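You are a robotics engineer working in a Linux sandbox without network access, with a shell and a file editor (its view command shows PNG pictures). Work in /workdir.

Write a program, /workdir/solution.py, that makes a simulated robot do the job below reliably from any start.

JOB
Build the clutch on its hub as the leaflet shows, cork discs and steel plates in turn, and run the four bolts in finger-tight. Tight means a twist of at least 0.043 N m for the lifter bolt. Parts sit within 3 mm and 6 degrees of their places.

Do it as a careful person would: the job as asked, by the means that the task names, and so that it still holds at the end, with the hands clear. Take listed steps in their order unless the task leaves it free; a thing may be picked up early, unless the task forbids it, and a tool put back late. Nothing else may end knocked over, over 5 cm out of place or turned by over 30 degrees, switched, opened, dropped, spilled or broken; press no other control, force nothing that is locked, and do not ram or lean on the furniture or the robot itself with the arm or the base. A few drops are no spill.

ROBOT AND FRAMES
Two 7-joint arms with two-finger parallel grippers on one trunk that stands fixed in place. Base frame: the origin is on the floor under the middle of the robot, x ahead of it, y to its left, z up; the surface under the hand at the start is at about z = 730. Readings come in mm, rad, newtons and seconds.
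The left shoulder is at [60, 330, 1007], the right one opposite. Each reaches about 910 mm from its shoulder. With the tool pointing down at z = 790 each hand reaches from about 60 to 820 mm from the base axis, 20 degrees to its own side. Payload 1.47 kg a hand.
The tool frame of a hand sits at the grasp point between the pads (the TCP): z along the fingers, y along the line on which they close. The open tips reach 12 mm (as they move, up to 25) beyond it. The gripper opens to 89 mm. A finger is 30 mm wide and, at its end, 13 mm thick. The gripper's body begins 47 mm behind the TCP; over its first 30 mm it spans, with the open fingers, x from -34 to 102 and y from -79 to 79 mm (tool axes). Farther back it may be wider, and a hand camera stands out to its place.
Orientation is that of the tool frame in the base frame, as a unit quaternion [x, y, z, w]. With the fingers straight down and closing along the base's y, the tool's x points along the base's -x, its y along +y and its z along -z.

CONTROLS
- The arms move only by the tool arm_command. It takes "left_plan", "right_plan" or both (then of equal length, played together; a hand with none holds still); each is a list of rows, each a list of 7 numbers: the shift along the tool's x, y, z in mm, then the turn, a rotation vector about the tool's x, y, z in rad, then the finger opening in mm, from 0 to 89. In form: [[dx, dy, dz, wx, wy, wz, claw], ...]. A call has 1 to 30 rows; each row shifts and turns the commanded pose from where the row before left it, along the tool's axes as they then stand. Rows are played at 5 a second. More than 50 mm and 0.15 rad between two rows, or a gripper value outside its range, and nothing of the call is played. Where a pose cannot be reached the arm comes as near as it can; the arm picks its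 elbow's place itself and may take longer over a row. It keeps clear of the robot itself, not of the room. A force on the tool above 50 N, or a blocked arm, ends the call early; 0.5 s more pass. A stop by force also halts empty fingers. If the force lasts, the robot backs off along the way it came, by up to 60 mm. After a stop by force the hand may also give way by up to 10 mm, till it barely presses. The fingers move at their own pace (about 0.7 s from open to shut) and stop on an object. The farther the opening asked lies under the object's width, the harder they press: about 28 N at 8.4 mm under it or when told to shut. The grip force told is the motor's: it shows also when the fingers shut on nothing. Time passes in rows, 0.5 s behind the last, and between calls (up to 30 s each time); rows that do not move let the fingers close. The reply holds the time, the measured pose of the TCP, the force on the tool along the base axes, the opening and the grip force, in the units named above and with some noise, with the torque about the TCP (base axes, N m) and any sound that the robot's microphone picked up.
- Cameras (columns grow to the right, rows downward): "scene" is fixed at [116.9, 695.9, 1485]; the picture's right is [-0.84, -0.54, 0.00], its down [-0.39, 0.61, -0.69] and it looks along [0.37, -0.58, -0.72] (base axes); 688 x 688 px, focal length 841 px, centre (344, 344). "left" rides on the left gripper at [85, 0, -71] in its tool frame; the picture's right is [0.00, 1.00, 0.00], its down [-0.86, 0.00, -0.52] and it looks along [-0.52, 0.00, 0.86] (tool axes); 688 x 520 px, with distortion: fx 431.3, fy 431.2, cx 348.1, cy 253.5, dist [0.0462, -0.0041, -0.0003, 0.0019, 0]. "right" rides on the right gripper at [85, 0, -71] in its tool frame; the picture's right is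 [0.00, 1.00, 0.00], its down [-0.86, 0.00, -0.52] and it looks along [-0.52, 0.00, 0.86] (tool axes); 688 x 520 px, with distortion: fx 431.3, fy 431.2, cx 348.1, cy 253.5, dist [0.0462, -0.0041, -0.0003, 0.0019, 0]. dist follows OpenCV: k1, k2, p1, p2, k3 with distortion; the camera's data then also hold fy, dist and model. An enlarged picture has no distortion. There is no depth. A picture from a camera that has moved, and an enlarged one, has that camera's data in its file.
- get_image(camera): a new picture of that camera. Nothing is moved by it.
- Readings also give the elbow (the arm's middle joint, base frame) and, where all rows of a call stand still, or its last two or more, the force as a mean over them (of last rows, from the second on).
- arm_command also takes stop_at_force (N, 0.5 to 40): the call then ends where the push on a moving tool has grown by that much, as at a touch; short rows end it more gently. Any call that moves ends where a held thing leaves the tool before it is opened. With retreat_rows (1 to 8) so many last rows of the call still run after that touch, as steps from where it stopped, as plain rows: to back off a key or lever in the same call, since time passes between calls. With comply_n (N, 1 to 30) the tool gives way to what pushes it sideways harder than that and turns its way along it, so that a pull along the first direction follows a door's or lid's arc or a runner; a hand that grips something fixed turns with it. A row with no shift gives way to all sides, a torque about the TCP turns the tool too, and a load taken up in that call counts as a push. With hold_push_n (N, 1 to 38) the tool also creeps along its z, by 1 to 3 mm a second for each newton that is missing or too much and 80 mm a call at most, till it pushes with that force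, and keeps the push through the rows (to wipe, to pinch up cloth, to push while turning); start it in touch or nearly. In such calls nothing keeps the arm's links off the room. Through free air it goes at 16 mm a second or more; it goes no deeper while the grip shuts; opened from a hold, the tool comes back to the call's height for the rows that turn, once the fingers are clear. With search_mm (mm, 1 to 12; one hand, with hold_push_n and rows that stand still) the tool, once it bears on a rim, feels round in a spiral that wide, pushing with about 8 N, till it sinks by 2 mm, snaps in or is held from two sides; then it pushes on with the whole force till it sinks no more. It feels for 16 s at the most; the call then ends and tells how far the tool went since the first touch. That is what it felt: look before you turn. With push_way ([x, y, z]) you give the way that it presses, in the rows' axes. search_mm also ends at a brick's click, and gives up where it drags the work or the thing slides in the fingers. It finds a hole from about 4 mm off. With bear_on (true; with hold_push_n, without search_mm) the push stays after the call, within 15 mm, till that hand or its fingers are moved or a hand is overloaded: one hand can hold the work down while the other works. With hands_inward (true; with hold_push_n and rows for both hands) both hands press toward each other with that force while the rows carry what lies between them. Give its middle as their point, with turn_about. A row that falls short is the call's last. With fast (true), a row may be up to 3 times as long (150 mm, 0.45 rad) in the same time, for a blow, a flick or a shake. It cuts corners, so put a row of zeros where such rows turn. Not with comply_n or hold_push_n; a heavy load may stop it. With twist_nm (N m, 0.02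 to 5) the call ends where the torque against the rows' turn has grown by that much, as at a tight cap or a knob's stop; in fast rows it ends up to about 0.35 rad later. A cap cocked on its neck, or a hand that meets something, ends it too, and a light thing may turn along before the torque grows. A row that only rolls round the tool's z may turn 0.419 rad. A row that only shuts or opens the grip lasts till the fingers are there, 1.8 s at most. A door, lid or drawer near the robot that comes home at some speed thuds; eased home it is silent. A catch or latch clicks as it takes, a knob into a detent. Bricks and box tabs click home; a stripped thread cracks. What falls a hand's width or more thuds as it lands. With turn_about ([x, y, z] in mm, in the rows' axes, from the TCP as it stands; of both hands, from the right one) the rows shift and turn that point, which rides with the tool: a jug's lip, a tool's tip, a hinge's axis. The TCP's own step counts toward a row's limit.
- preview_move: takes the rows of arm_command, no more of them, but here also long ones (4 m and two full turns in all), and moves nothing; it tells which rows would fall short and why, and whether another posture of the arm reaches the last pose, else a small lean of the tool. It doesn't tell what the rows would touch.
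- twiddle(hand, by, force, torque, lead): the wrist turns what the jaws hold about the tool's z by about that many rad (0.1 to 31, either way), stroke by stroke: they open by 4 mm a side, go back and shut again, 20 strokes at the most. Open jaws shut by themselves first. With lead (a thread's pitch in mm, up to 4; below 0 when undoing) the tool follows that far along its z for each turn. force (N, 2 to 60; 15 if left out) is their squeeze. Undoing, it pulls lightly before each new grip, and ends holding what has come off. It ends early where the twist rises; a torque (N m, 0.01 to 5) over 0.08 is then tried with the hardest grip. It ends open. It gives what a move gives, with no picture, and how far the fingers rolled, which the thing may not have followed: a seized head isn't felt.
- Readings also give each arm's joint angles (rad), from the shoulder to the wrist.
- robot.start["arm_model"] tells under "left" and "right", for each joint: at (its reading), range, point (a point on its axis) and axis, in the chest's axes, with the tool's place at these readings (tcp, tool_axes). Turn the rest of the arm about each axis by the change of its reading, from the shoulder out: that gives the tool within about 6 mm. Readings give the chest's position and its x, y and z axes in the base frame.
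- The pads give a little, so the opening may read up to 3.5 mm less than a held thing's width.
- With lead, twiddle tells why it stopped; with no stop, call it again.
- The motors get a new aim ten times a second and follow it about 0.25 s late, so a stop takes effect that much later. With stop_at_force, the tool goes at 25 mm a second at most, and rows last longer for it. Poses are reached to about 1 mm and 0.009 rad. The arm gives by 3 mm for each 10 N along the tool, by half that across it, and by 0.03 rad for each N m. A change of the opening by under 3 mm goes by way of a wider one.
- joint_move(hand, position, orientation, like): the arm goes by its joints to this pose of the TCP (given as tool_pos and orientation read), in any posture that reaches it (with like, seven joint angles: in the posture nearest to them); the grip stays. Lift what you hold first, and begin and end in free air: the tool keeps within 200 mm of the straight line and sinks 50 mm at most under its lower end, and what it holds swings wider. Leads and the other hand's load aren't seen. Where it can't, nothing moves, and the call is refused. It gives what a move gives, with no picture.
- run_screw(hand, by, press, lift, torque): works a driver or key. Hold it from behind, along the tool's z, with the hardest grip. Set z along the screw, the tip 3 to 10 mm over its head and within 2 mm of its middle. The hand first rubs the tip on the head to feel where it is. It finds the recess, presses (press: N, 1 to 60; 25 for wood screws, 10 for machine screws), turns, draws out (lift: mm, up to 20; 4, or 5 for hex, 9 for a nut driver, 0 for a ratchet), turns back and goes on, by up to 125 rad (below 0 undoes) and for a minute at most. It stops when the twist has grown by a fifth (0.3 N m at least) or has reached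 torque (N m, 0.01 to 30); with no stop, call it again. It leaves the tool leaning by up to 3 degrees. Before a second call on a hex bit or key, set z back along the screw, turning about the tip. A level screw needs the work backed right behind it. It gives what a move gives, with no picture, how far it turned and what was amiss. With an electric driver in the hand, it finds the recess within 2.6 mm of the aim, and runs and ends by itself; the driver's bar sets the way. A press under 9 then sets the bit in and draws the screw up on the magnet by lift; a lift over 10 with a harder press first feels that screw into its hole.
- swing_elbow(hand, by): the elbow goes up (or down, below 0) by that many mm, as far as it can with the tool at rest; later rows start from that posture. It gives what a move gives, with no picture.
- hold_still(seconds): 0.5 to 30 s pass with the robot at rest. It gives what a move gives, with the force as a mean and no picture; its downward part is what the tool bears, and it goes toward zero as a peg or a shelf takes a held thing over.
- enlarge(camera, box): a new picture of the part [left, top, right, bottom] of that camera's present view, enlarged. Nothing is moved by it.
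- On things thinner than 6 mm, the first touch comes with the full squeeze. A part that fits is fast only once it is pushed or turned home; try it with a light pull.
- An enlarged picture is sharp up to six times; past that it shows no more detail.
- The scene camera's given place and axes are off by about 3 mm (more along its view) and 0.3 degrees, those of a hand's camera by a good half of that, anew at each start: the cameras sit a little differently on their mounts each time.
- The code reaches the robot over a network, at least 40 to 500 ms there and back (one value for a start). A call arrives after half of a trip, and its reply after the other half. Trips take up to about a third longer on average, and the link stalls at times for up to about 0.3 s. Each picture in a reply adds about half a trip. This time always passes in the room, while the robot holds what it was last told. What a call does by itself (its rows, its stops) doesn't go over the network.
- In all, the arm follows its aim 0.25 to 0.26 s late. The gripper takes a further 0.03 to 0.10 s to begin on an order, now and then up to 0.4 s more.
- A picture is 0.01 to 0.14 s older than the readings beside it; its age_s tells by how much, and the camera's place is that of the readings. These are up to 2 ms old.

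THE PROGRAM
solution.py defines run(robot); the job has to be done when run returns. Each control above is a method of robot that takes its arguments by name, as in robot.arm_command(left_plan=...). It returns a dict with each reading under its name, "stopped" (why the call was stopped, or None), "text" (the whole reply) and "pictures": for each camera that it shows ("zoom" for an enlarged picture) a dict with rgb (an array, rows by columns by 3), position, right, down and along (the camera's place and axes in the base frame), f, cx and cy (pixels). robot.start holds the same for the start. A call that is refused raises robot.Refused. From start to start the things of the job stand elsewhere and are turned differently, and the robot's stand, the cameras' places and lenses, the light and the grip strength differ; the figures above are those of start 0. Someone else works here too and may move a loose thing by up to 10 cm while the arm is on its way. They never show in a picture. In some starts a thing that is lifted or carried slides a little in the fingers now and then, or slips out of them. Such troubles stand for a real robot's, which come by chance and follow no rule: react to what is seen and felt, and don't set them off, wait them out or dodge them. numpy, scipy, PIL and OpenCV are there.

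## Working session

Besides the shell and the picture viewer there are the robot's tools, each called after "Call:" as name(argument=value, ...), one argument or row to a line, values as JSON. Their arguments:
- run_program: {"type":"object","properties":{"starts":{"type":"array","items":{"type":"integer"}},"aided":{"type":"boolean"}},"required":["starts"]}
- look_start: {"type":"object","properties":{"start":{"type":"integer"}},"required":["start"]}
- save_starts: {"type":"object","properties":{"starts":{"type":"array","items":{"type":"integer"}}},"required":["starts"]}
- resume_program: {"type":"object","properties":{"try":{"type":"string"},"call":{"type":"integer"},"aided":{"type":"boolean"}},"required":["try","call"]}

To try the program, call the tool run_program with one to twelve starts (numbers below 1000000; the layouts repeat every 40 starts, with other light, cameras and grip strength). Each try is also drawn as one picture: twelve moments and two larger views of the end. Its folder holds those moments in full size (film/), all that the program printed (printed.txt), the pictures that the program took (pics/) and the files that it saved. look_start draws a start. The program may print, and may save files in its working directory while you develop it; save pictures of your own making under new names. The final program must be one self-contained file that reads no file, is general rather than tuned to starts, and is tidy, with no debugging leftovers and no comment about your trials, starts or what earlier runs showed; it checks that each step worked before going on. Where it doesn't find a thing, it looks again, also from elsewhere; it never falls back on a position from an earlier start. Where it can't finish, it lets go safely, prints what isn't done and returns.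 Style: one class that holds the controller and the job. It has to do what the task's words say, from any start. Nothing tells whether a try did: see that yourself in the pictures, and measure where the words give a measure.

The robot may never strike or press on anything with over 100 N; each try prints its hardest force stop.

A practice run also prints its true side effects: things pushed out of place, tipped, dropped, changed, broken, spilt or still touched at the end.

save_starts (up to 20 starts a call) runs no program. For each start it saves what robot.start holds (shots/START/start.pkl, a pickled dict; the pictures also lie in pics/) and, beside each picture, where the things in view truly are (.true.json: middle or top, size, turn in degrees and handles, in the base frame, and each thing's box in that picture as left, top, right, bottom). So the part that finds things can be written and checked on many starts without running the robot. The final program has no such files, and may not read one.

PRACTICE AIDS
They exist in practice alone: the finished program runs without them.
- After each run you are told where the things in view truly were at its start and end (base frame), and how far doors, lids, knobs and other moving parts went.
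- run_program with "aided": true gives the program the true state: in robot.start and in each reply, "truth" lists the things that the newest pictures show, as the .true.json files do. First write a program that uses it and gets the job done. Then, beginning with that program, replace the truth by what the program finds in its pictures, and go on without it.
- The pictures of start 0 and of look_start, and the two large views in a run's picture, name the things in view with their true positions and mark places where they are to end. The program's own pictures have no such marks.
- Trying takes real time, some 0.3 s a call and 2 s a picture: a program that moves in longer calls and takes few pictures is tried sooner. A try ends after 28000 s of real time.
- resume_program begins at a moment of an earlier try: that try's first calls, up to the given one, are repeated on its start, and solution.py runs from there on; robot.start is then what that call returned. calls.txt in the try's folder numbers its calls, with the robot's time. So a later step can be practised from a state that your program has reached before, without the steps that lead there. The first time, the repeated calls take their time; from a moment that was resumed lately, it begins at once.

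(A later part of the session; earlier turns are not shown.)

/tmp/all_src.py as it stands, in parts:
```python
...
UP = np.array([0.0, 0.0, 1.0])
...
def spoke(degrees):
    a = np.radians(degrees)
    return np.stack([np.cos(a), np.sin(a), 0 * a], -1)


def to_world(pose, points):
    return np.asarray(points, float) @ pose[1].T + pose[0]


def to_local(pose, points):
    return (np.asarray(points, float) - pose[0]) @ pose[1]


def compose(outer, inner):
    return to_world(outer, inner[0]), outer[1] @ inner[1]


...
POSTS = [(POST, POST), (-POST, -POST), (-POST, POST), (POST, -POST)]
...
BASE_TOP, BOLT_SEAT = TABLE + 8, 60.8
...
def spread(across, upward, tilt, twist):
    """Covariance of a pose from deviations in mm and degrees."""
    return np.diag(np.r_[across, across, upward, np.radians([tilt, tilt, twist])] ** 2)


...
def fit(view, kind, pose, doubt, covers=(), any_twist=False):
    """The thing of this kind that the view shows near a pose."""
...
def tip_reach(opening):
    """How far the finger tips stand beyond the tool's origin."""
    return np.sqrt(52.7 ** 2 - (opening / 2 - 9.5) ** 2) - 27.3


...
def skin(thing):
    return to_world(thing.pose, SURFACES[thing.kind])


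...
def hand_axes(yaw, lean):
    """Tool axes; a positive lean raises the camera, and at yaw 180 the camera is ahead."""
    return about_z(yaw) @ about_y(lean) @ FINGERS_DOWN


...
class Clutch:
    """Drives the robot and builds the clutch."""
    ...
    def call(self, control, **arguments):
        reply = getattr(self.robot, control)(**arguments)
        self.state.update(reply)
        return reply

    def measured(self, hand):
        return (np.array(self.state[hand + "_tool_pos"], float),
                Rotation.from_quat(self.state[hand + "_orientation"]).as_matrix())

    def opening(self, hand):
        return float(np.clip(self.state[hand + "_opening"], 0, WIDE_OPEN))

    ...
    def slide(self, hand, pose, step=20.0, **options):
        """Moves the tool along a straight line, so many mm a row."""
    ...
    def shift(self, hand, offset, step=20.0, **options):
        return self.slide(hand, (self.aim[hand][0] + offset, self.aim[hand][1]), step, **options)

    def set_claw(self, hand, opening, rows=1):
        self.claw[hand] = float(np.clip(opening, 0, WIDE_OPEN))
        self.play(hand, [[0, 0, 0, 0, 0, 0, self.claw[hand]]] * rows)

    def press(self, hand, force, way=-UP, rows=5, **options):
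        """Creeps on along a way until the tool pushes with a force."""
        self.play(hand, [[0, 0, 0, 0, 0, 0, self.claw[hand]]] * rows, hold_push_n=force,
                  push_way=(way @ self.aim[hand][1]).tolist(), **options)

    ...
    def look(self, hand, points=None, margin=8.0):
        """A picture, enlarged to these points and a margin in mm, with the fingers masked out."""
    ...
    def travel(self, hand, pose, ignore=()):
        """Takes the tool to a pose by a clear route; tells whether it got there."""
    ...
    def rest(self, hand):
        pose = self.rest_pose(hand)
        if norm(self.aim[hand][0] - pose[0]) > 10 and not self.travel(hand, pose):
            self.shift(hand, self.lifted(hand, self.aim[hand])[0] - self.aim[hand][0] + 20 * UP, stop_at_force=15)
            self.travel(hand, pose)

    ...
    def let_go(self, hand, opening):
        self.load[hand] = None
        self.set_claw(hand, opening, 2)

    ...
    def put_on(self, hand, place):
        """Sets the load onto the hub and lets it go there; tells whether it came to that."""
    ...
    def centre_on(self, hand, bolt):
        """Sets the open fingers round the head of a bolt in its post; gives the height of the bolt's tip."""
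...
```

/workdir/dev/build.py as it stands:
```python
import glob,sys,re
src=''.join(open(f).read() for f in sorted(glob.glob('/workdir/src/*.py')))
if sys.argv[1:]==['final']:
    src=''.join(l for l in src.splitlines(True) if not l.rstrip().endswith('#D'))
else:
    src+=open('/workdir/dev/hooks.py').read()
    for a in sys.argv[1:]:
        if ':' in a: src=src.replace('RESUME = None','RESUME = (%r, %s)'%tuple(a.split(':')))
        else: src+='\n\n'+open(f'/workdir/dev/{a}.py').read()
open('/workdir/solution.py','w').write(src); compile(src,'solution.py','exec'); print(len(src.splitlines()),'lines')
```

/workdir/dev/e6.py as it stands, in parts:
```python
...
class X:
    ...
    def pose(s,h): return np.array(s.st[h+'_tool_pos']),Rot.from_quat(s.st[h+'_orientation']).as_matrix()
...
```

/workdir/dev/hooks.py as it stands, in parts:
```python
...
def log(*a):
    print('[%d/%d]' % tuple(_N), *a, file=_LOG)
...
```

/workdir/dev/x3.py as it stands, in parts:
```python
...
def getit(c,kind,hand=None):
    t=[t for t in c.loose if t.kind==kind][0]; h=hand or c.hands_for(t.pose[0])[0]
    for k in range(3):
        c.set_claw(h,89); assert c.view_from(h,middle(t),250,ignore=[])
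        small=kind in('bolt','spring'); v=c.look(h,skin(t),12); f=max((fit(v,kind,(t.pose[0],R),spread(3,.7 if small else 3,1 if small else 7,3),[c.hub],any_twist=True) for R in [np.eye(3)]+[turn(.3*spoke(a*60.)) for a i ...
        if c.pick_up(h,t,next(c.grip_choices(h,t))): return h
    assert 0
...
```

View /workdir/view/a.png

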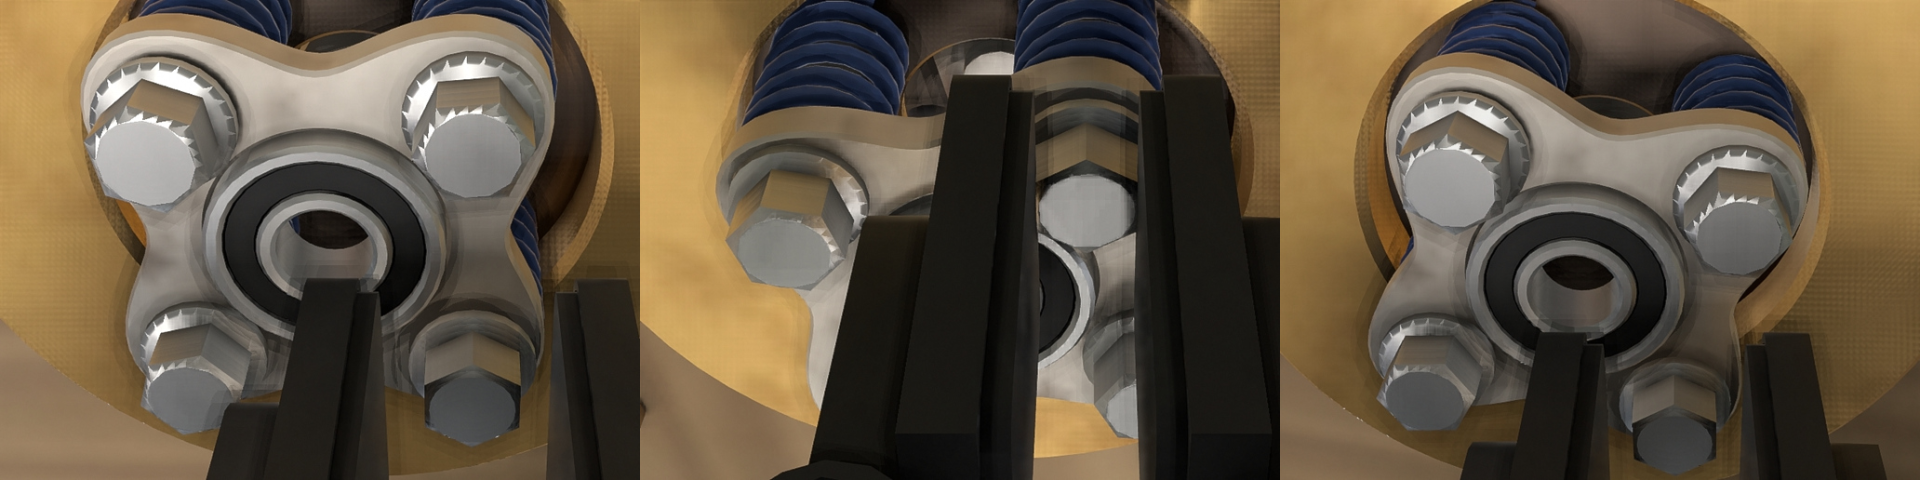

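```bash
cd /workdir && cat > dev/x5.py <<'E'
def run(robot):
    c=Clutch(robot); h='right'; b1=c.built[-1]
    def tr():
        return [(t['centre'],t['yaw']) for t in c.state.get('truth') or [] if ('bolt' in t['name'] or 'star' in t['name']) and t['centre'][2]>790]
    def tw(b,by,n=1):
        c.set_claw(h,18); c.travel(h,(b.pose[0]+(tip_reach(10)+26)*UP,hand_axes(180,0))); c.centre_on(h,b); c.shift(h,UP)
        for k in range(n):
            r=c.call('twiddle',hand=h,by=by,force=15,torque=.12,lead=1.0); c.aim[h]=c.measured(h); c.claw[h]=16
        c.shift(h,25*UP); c.look(h,b.pose[0]+15*UP,45); log('TRUTH',tr())
    B=[]
    for k in range(1,4):
        place=(np.array([*POSTS[k],BOLT_SEAT]),np.eye(3))
        h=getit(c,'bolt'); ok=c.put_on(h,place); log('PUT',ok); c.let_go(h,c.opening(h)+7); c.shift(h,20*UP)
        b=Record(kind='bolt',pose=compose(c.hub.pose,(np.array([*POSTS[k],68]),np.eye(3)))); c.built.append(b); B.append(b)
        tw(b,6); log('TRY B1'); tw(b1,4)
    for b in B:
        log('DOWN'); tw(b,31,3); log('TRY B1'); tw(b1,4)
E
python3 dev/build.py x3 x5 037_start0:435
```

```text
1323 lines
```

Call:
resume_program(
  try="037_start0",
  call=435,
  aided=true,
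)

```text
start 0: the program ran to its end; ended at 1219 s after 206 calls; force stops 0; side effects: none; picture: runs/045_start0/film.png
truly, at the start (base frame, mm): cork clutch disc middle [474.0, 383.0, 744.0], turned 106.0 degrees; steel clutch plate middle [481.0, -411.0, 741.0], turned -176.0 degrees; cork clutch disc middle [396.0, 196.0, 744.0], turned 178.0 degrees; steel clutch plate middle [370.0, -107.0, 738.0], turned -40.0 degrees; cork clutch disc middle [597.0, 355.0, 741.0], turned -44.0 degrees; steel clutch plate middle [563.0, -309.0, 741.0], turned -100.0 degrees; cork clutch disc middle [503.0, 240.0, 744.0], turned -172.0 degrees; gold pressure plate middle [418.0, -262.0, 749.0], turned 74.0 degrees; blue coil spring middle [515.0, -84.0, 741.0], turned -16.0 degrees; blue coil spring middle [641.0, -110.0, 747.0], turned 123.0 degrees; blue coil spring middle [672.0, 117.0, 741.0], turned -106.0 degrees; blue coil spring middle [618.0, 57.0, 747.0], turned -165.0 degrees; star plate middle [493.0, 38.0, 743.0], turned 93.0 degrees; lifter bolt middle [718.0, -96.0, 741.0], turned 109.0 degrees; lifter bolt middle [332.0, 49.0, 741.0], turned 38.0 degrees; lifter bolt middle [709.0, -281.0, 741.0], turned 83.0 degrees
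truly, at the end (base frame, mm): cork clutch disc middle [430.0, -25.0, 775.0], turned 0.0 degrees; steel clutch plate middle [430.0, -24.0, 773.0], turned -89.0 degrees; cork clutch disc middle [430.0, -25.0, 766.0], turned 91.0 degrees; steel clutch plate middle [429.0, -25.0, 778.0], turned -31.0 degrees; cork clutch disc middle [429.0, -26.0, 780.0], turned -90.0 degrees; steel clutch plate middle [430.0, -25.0, 769.0], turned -29.0 degrees; cork clutch disc middle [430.0, -25.0, 771.0], turned -151.0 degrees; gold pressure plate middle [430.0, -25.0, 788.0], turned 90.0 degrees; blue coil spring middle [445.0, -11.0, 795.0], turned -17.0 degrees; blue coil spring middle [416.0, -10.0, 795.0], turned 156.0 degrees; blue coil spring middle [445.0, -41.0, 795.0], turned -135.0 degrees; blue coil spring middle [416.0, -40.0, 795.0], turned 179.0 degrees; star plate middle [430.0, -25.0, 810.0], turned 90.0 degrees; lifter bolt middle [445.0, -40.0, 814.0], turned -34.0 degrees; lifter bolt middle [445.0, -10.0, 810.0], turned 49.0 degrees; lifter bolt middle [415.0, -10.0, 810.0], turned 85.0 degrees
```

```bash
cd /workdir && cat runs/045_start0/log.txt | grep  'TRUTH\|rolled\|TRY\|DOWN\|PUT\|SOUND' | cut -c1-250; cat runs/045_start0/printed.txt | tail -5
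```

```text
[455/6] PUT True
[466/9] fingers rolled: 6.004 | strokes: 4
[468/10] TRUTH [([430.0, -25.0, 810.0], 90.0), ([445.0, -10.0, 810.0], 51.0)]
[468/10] TRY B1
[483/15] fingers rolled: 0.209 | strokes: 2 | stopped: the twist at the wrist rose to the torque asked for
[485/16] TRUTH [([430.0, -25.0, 810.0], 90.0), ([445.0, -10.0, 810.0], 48.0)]
[503/22] PUT True
[512/24] fingers rolled: 6.004 | strokes: 4
[514/25] TRUTH [([430.0, -25.0, 810.0], 90.0), ([445.0, -10.0, 810.0], 48.0), ([415.0, -10.0, 815.0], 136.0)]
[514/25] TRY B1
[521/27] fingers rolled: 0.192 | strokes: 2 | stopped: the twist at the wrist rose to the torque asked for
[523/28] TRUTH [([430.0, -25.0, 810.0], 90.0), ([445.0, -10.0, 810.0], 48.0), ([415.0, -10.0, 815.0], 136.0)]
[541/34] PUT True
[553/37] fingers rolled: 6.004 | strokes: 4
[555/38] TRUTH [([430.0, -25.0, 810.0], 90.0), ([445.0, -40.0, 815.0], 136.0), ([445.0, -10.0, 810.0], 48.0), ([415.0, -10.0, 815.0], 136.0)]
[555/38] TRY B1
[567/42] fingers rolled: 0.209 | strokes: 2 | stopped: the twist at the wrist rose to the torque asked for
[569/43] TRUTH [([430.0, -25.0, 810.0], 90.0), ([445.0, -40.0, 815.0], 136.0), ([445.0, -10.0, 810.0], 48.0), ([415.0, -10.0, 815.0], 136.0)]
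[569/43] DOWN
[578/46] fingers rolled: 2.094 | strokes: 2 | stopped: the grip shut on nothing
[579/46] fingers rolled: 0.0 | strokes: 0 | stopped: the jaws are shut, and hold nothing
[580/46] fingers rolled: 0.0 | strokes: 0 | stopped: the jaws are shut, and hold nothing
[582/47] TRUTH [([430.0, -25.0, 810.0], 90.0), ([445.0, -40.0, 815.0], 84.0), ([445.0, -10.0, 810.0], 48.0), ([415.0, -10.0, 815.0], 111.0)]
[582/47] TRY B1
[590/49] fingers rolled: 0.209 | strokes: 2 | stopped: the twist at the wrist rose to the torque asked for
[592/50] TRUTH [([430.0, -25.0, 810.0], 90.0), ([445.0, -40.0, 815.0], 84.0), ([445.0, -10.0, 810.0], 48.0), ([415.0, -10.0, 815.0], 111.0)]
[592/50] DOWN
[601/53] fingers rolled: 17.802 | strokes: 7
[602/53] fingers rolled: 14.242 | strokes: 7 | stopped: the twist at the wrist rose to the torque asked for
[603/53] fingers rolled: 0.035 | strokes: 2 | stopped: the twist at the wrist rose to the torque asked for
[605/54] TRUTH [([430.0, -25.0, 810.0], 90.0), ([445.0, -40.0, 815.0], 84.0), ([445.0, -10.0, 810.0], 48.0), ([415.0, -10.0, 810.0], 85.0)]
[605/54] TRY B1
[612/56] fingers rolled: 0.209 | strokes: 2 | stopped: the twist at the wrist rose to the torque asked for
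[614/57] TRUTH [([430.0, -25.0, 810.0], 90.0), ([445.0, -40.0, 815.0], 84.0), ([445.0, -10.0, 810.0], 49.0), ([415.0, -10.0, 810.0], 85.0)]
[614/57] DOWN
[621/59] fingers rolled: 8.378 | strokes: 4 | stopped: the grip shut on nothing
[622/59] fingers rolled: 0.0 | strokes: 0 | stopped: the jaws are shut, and hold nothing
[623/59] fingers rolled: 0.0 | strokes: 0 | stopped: the jaws are shut, and hold nothing
[625/60] TRUTH [([430.0, -25.0, 810.0], 90.0), ([445.0, -40.0, 814.0], -34.0), ([445.0, -10.0, 810.0], 49.0), ([415.0, -10.0, 810.0], 85.0)]
[625/60] TRY B1
[639/65] fingers rolled: 0.209 | strokes: 2 | stopped: the twist at the wrist rose to the torque asked for
[641/66] TRUTH [([430.0, -25.0, 810.0], 90.0), ([445.0, -40.0, 814.0], -34.0), ([445.0, -10.0, 810.0], 49.0), ([415.0, -10.0, 810.0], 85.0)]
```

```bash
cd /workdir && cat > dev/x5.py <<'E'
def run(robot):
    c=Clutch(robot); h='right'; b=c.built[-1]; c.rest('left')
    def tr():
        c.look(h,b.pose[0]+15*UP,45)
        return [(t['centre'],t['yaw']) for t in c.state.get('truth') or [] if ('bolt' in t['name'] or 'star' in t['name']) and t['centre'][2]>790]
    def go(): c.set_claw(h,18); c.travel(h,(b.pose[0]+(tip_reach(10)+26)*UP,hand_axes(180,0))); c.centre_on(h,b)
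    def tw(by):
        r=c.call('twiddle',hand=h,by=by,force=15,torque=.12,lead=np.sign(by)*1.0); c.aim[h]=c.measured(h); c.claw[h]=16; c.set_claw(h,17); log('TRUTH',by,tr())
    go()
    for back in (-.5,-3,-9):
        tw(back); c.centre_on(h,b); tw(20); c.centre_on(h,b)
    log('TRY press head'); c.shift(h,12*UP); c.set_claw(h,0,3); c.press(h,20,rows=8); log('TRY',c.state[h+'_force'],tr()); c.shift(h,15*UP); go(); tw(12); c.shift(h,15*UP)
    log('TRY press star'); c.set_claw(h,0,3); p=to_world(c.hub.pose,[-4,-4,82]); c.slide(h,(p+tip_reach(0)*UP,hand_axes(135,0))); c.press(h,20,rows=8); log('TRY',c.state[h+'_force'],tr())
    c.shift(h,np.array([1.,-1,0])*2); c.shift(h,20*UP); go(); tw(12)
E
python3 dev/build.py x3 x5 037_start0:435
```

```text
1320 lines
```

Call:
resume_program(
  try="037_start0",
  call=435,
  aided=true,
)

```text
start 0: the program ran to its end; ended at 862 s after 72 calls; force stops 0; side effects: none; picture: runs/046_start0/film.png
truly, at the start (base frame, mm): cork clutch disc middle [474.0, 383.0, 744.0], turned 106.0 degrees; steel clutch plate middle [481.0, -411.0, 741.0], turned -176.0 degrees; cork clutch disc middle [396.0, 196.0, 744.0], turned 178.0 degrees; steel clutch plate middle [370.0, -107.0, 738.0], turned -40.0 degrees; cork clutch disc middle [597.0, 355.0, 741.0], turned -44.0 degrees; steel clutch plate middle [563.0, -309.0, 741.0], turned -100.0 degrees; cork clutch disc middle [503.0, 240.0, 744.0], turned -172.0 degrees; gold pressure plate middle [418.0, -262.0, 749.0], turned 74.0 degrees; blue coil spring middle [515.0, -84.0, 741.0], turned -16.0 degrees; blue coil spring middle [641.0, -110.0, 747.0], turned 123.0 degrees; blue coil spring middle [672.0, 117.0, 741.0], turned -106.0 degrees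; blue coil spring middle [618.0, 57.0, 747.0], turned -165.0 degrees; star plate middle [493.0, 38.0, 743.0], turned 93.0 degrees; lifter bolt middle [718.0, -96.0, 741.0], turned 109.0 degrees; lifter bolt middle [332.0, 49.0, 741.0], turned 38.0 degrees; lifter bolt middle [709.0, -281.0, 741.0], turned 83.0 degrees
truly, at the end (base frame, mm): cork clutch disc middle [430.0, -25.0, 775.0], turned 0.0 degrees; steel clutch plate middle [430.0, -24.0, 773.0], turned -89.0 degrees; cork clutch disc middle [430.0, -25.0, 766.0], turned 91.0 degrees; steel clutch plate middle [429.0, -25.0, 778.0], turned -31.0 degrees; cork clutch disc middle [429.0, -26.0, 780.0], turned -90.0 degrees; steel clutch plate middle [430.0, -25.0, 769.0], turned -29.0 degrees; cork clutch disc middle [430.0, -25.0, 771.0], turned -151.0 degrees; gold pressure plate middle [430.0, -25.0, 788.0], turned 90.0 degrees; blue coil spring middle [446.0, -11.0, 795.0], turned -18.0 degrees; blue coil spring middle [416.0, -10.0, 795.0], turned 156.0 degrees; blue coil spring middle [445.0, -41.0, 795.0], turned -135.0 degrees; blue coil spring middle [416.0, -40.0, 795.0], turned 179.0 degrees; star plate middle [431.0, -25.0, 810.0], turned 90.0 degrees; lifter bolt middle [445.0, -10.0, 810.0], turned 51.0 degrees; lifter bolt middle [504.0, -25.0, 741.0], turned 7.0 degrees; peg board middle [600.0, -25.0, 737.0], turned -90.0 degrees
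```

```bash
cd /workdir && cat runs/046_start0/log.txt | grep  'TRUTH\|rolled\|TRY\|DOWN\|PUT\|SOUND\|centre' | cut -c1-200; cat runs/046_start0/printed.txt | tail -5; ls view
```

```text
[439/1]   centre bolt [444.17 -11.26 799.95] tilt 0.5 yaw -39.5 sc 0.73 [14.94 14.53 61.49] hub sc 0.69
[441/2]   centre bolt [444.27 -10.4  799.57] tilt 0.5 yaw -39.3 sc 0.76 [14.85 14.6  61.39] hub sc 0.70
[442/2] fingers rolled: -0.506 | strokes: 1
[444/3] TRUTH -0.5 [([430.0, -25.0, 810.0], 90.0), ([445.0, -10.0, 810.0], 86.0)]
[445/4]   centre bolt [444.09 -10.26 799.76] tilt 0.4 yaw -63.8 sc 0.73 [14.94 14.52 61.6 ] hub sc 0.68
[446/4] fingers rolled: 0.559 | strokes: 2 | stopped: the twist at the wrist rose to the torque asked for
[448/5] TRUTH 20 [([430.0, -25.0, 810.0], 90.0), ([445.0, -10.0, 810.0], 51.0)]
[449/6]   centre bolt [444.14 -10.36 799.72] tilt 0.5 yaw -38.4 sc 0.72 [15.01 14.69 61.65] hub sc 0.65
[450/6] fingers rolled: -3.002 | strokes: 2
[452/7] TRUTH -3 [([430.0, -25.0, 810.0], 90.0), ([445.0, -10.0, 811.0], -141.0)]
[453/8]   centre bolt [445.72  -9.32 800.54] tilt 0.5 yaw -51.3 sc 0.68 [15.02 14.67 62.18] hub sc 0.73
[455/9]   centre bolt [445.32  -9.58 800.84] tilt 0.6 yaw -50.5 sc 0.69 [14.95 14.71 62.41] hub sc 0.69
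[457/10]   centre bolt [445.25  -9.72 800.15] tilt 0.5 yaw -51.1 sc 0.67 [15.01 14.7  62.05] hub sc 0.74
[458/10] fingers rolled: 2.845 | strokes: 3 | stopped: the twist at the wrist rose to the torque asked for
[460/11] TRUTH 20 [([430.0, -25.0, 810.0], 90.0), ([445.0, -10.0, 810.0], 50.0)]
[461/12]   centre bolt [444.68  -9.84 799.42] tilt 0.5 yaw -40.0 sc 0.71 [14.94 14.7  61.63] hub sc 0.70
[462/12] fingers rolled: -9.006 | strokes: 5
[464/13] TRUTH -9 [([430.0, -25.0, 810.0], 90.0), ([445.0, -10.0, 812.0], -161.0)]
[465/14]   centre bolt [444.72 -10.36 800.98] tilt 0.7 yaw -13.4 sc 0.68 [14.96 14.64 63.05] hub sc 0.73
[467/15]   centre bolt [444.35 -10.01 800.83] tilt 0.8 yaw -12.4 sc 0.69 [14.87 14.64 63.1 ] hub sc 0.70
[468/15] fingers rolled: 8.919 | strokes: 5 | stopped: the twist at the wrist rose to the torque asked for
[470/16] TRUTH 20 [([430.0, -25.0, 810.0], 90.0), ([445.0, -10.0, 810.0], 50.0)]
[471/17]   centre bolt [444.28 -10.45 799.83] tilt 0.8 yaw -40.5 sc 0.74 [14.89 14.66 61.53] hub sc 0.70
[473/18]   centre bolt [444.82 -10.69 799.59] tilt 0.6 yaw -39.8 sc 0.72 [14.83 14.66 61.36] hub sc 0.69
[473/18] TRY press head
[477/19] TRY [-7.2, -5.4, 18.9] [([430.0, -25.0, 810.0], 90.0), ([445.0, -10.0, 810.0], 50.0)]
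[482/20]   centre bolt [443.83 -10.16 800.31] tilt 0.9 yaw -38.8 sc 0.72 [15.06 14.75 62.01] hub sc 0.58
[484/21]   centre bolt [444.1  -10.34 799.89] tilt 0.7 yaw -39.4 sc 0.75 [14.86 14.57 61.5 ] hub sc 0.71
[485/21] fingers rolled: 0.192 | strokes: 2 | stopped: the twist at the wrist rose to the torque asked for
[487/22] TRUTH 12 [([430.0, -25.0, 810.0], 90.0), ([445.0, -10.0, 810.0], 51.0)]
[488/22] TRY press star
[492/23] TRY [-6.1, -5.9, 19.1] [([431.0, -24.0, 810.0], 90.0), ([445.0, -10.0, 810.0], 51.0)]
[498/24]   centre bolt [444.6   -9.92 799.75] tilt 0.5 yaw -39.3 sc 0.72 [14.6  14.66 61.84] hub sc 0.70
[500/25]   centre bolt [444.98  -9.66 799.58] tilt 0.6 yaw -40.0 sc 0.71 [14.62 14.68 61.82] hub sc 0.72
[502/26]   centre bolt [444.71 -10.18 799.84] tilt 0.6 yaw -39.5 sc 0.73 [14.67 14.69 61.84] hub sc 0.70
[504/27]   centre bolt [444.48  -9.59 799.86] tilt 0.6 yaw -39.4 sc 0.72 [14.67 14.69 61.86] hub sc 0.71
[505/27] fingers rolled: 0.209 | strokes: 2 | stopped: the twist at the wrist rose to the torque asked for
[507/28] TRUTH 12 [([431.0, -25.0, 810.0], 90.0), ([445.0, -10.0, 810.0], 51.0)]
a.png
m1.png
m2.png
m3.png
sv0.png
sv35.png
```

```bash
cd /workdir && cat > dev/x5.py <<'E'
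def run(robot):
    c=Clutch(robot); h='right'; b=c.built[-1]; c.rest('left'); star=c.built[-2]; c.set_claw(h,16,3)
    u=spoke(21.); B=to_world(c.hub.pose,[*POSTS[0],82.6])
    for yaw,x,y,d in [(111,0,27,2),(111,0,27,5),(111,12,27,2),(111,12,27,5),(111,-12,27,3.5),(201,25,11,3.5),(201,25,18,3.5),(111,0,27,.8)]:
        R=hand_axes(yaw,0); sy=np.sign(-u@R[:,1]); sx=np.sign(-u@R[:,0])
        loc=np.array([x,sy*(y+2),tip_reach(16)-d]) if yaw==111 else np.array([sx*x,y,tip_reach(16)-d])
        p=(B-R@loc,R); c.travel(h,(p[0]+20*UP,R)); c.slide(h,p,4,stop_at_force=5)
        ok=c.shift(h,-u*11,.5,stop_at_force=2)
        r=c.call('hold_still',seconds=1)
        v=c.look(h,skin(star),8); s=fit(v,'star',star.pose,spread(1,1,.3,1),[b]); top=s.pose[0]-star.pose[0]+B
        q=to_local(v.tool,top); log('PROBE',yaw,x,y,d,ok,'bolt top in tool',q[:2],'depth %.1f'%(tip_reach(16)-q[2]),'half %.1f'%(c.opening(h)/2),np.array(r[h+'_mean force'])@R,'sc %.2f'%s.score)
        c.shift(h,u*5); c.shift(h,20*UP)
E
python3 dev/build.py x3 x5 037_start0:435
```

```text
1318 lines
```

Call:
resume_program(
  try="037_start0",
  call=435,
)

```text
start 0: the program ran to its end; ended at 746 s after 58 calls; force stops 0; side effects: none; picture: runs/047_start0/film.png
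truly, at the start (base frame, mm): cork clutch disc middle [474.0, 383.0, 744.0], turned 106.0 degrees; steel clutch plate middle [481.0, -411.0, 741.0], turned -176.0 degrees; cork clutch disc middle [396.0, 196.0, 744.0], turned 178.0 degrees; steel clutch plate middle [370.0, -107.0, 738.0], turned -40.0 degrees; cork clutch disc middle [597.0, 355.0, 741.0], turned -44.0 degrees; steel clutch plate middle [563.0, -309.0, 741.0], turned -100.0 degrees; cork clutch disc middle [503.0, 240.0, 744.0], turned -172.0 degrees; gold pressure plate middle [418.0, -262.0, 749.0], turned 74.0 degrees; blue coil spring middle [515.0, -84.0, 741.0], turned -16.0 degrees; blue coil spring middle [641.0, -110.0, 747.0], turned 123.0 degrees; blue coil spring middle [672.0, 117.0, 741.0], turned -106.0 degrees; blue coil spring middle [618.0, 57.0, 747.0], turned -165.0 degrees; star plate middle [493.0, 38.0, 743.0], turned 93.0 degrees; lifter bolt middle [718.0, -96.0, 741.0], turned 109.0 degrees; lifter bolt middle [332.0, 49.0, 741.0], turned 38.0 degrees; lifter bolt middle [709.0, -281.0, 741.0], turned 83.0 degrees
truly, at the end (base frame, mm): cork clutch disc middle [430.0, -25.0, 775.0], turned 0.0 degrees; steel clutch plate middle [430.0, -24.0, 773.0], turned -89.0 degrees; cork clutch disc middle [430.0, -25.0, 766.0], turned 91.0 degrees; steel clutch plate middle [429.0, -25.0, 778.0], turned -31.0 degrees; cork clutch disc middle [429.0, -26.0, 780.0], turned -90.0 degrees; steel clutch plate middle [430.0, -25.0, 769.0], turned -29.0 degrees; cork clutch disc middle [430.0, -25.0, 771.0], turned -151.0 degrees; gold pressure plate middle [430.0, -25.0, 788.0], turned 90.0 degrees; blue coil spring middle [445.0, -11.0, 795.0], turned -17.0 degrees; blue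 coil spring middle [416.0, -10.0, 795.0], turned 156.0 degrees; blue coil spring middle [445.0, -41.0, 795.0], turned -135.0 degrees; blue coil spring middle [416.0, -40.0, 795.0], turned 179.0 degrees; star plate middle [430.0, -25.0, 810.0], turned 90.0 degrees; lifter bolt middle [445.0, -10.0, 810.0], turned 51.0 degrees; lifter bolt middle [504.0, -25.0, 741.0], turned 7.0 degrees; peg board middle [600.0, -25.0, 737.0], turned -90.0 degrees
```

```bash
cd /workdir && cat runs/047_start0/log.txt | grep  'PROBE\|NO\|STOP' | cut -c1-200; cat runs/047_start0/printed.txt | tail -5
```

```text
[440/0] arm_command STOP stopped in row 13 (right hand): touch
[442/1] PROBE 111 0 27 2 False bolt top in tool [-0.96 24.02] depth 1.5 half 8.1 [-0.2  -0.49 -1.69] sc 0.76
[447/1] arm_command STOP stopped in row 11 (right hand): touch
[449/2] PROBE 111 0 27 5 False bolt top in tool [-0.98 25.68] depth 4.6 half 8.1 [ 0.12 -0.81 -0.07] sc 0.75
[454/2] arm_command STOP stopped in row 11 (right hand): touch
[456/3] PROBE 111 12 27 2 False bolt top in tool [12.27 23.93] depth 1.4 half 8.1 [-0.22 -0.82 -1.97] sc 0.76
[461/3] arm_command STOP stopped in row 10 (right hand): touch
[463/4] PROBE 111 12 27 5 False bolt top in tool [11.76 25.64] depth 6.0 half 8.2 [-0.12 -1.44 -0.18] sc 0.78
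[468/4] arm_command STOP stopped in row 11 (right hand): touch
[470/5] PROBE 111 -12 27 3.5 False bolt top in tool [-12.5   24.84] depth 2.8 half 8.2 [ 0.26 -0.22 -3.48] sc 0.76
[475/5] arm_command STOP stopped in row 11 (right hand): touch
[477/6] PROBE 201 25 11 3.5 False bolt top in tool [-20.03  10.59] depth 3.8 half 8.2 [0.1  0.11 0.12] sc 0.69
[482/6] arm_command STOP stopped in row 13 (right hand): touch
[484/7] PROBE 201 25 18 3.5 False bolt top in tool [-20.37  18.03] depth 4.4 half 8.2 [ 0.45 -0.02 -0.15] sc 0.70
[489/7] arm_command STOP stopped in row 15 (right hand): touch
[491/8] PROBE 111 0 27 0.8 False bolt top in tool [-0.39 22.55] depth 0.7 half 8.2 [ 0.45  0.   -2.43] sc 0.76
```

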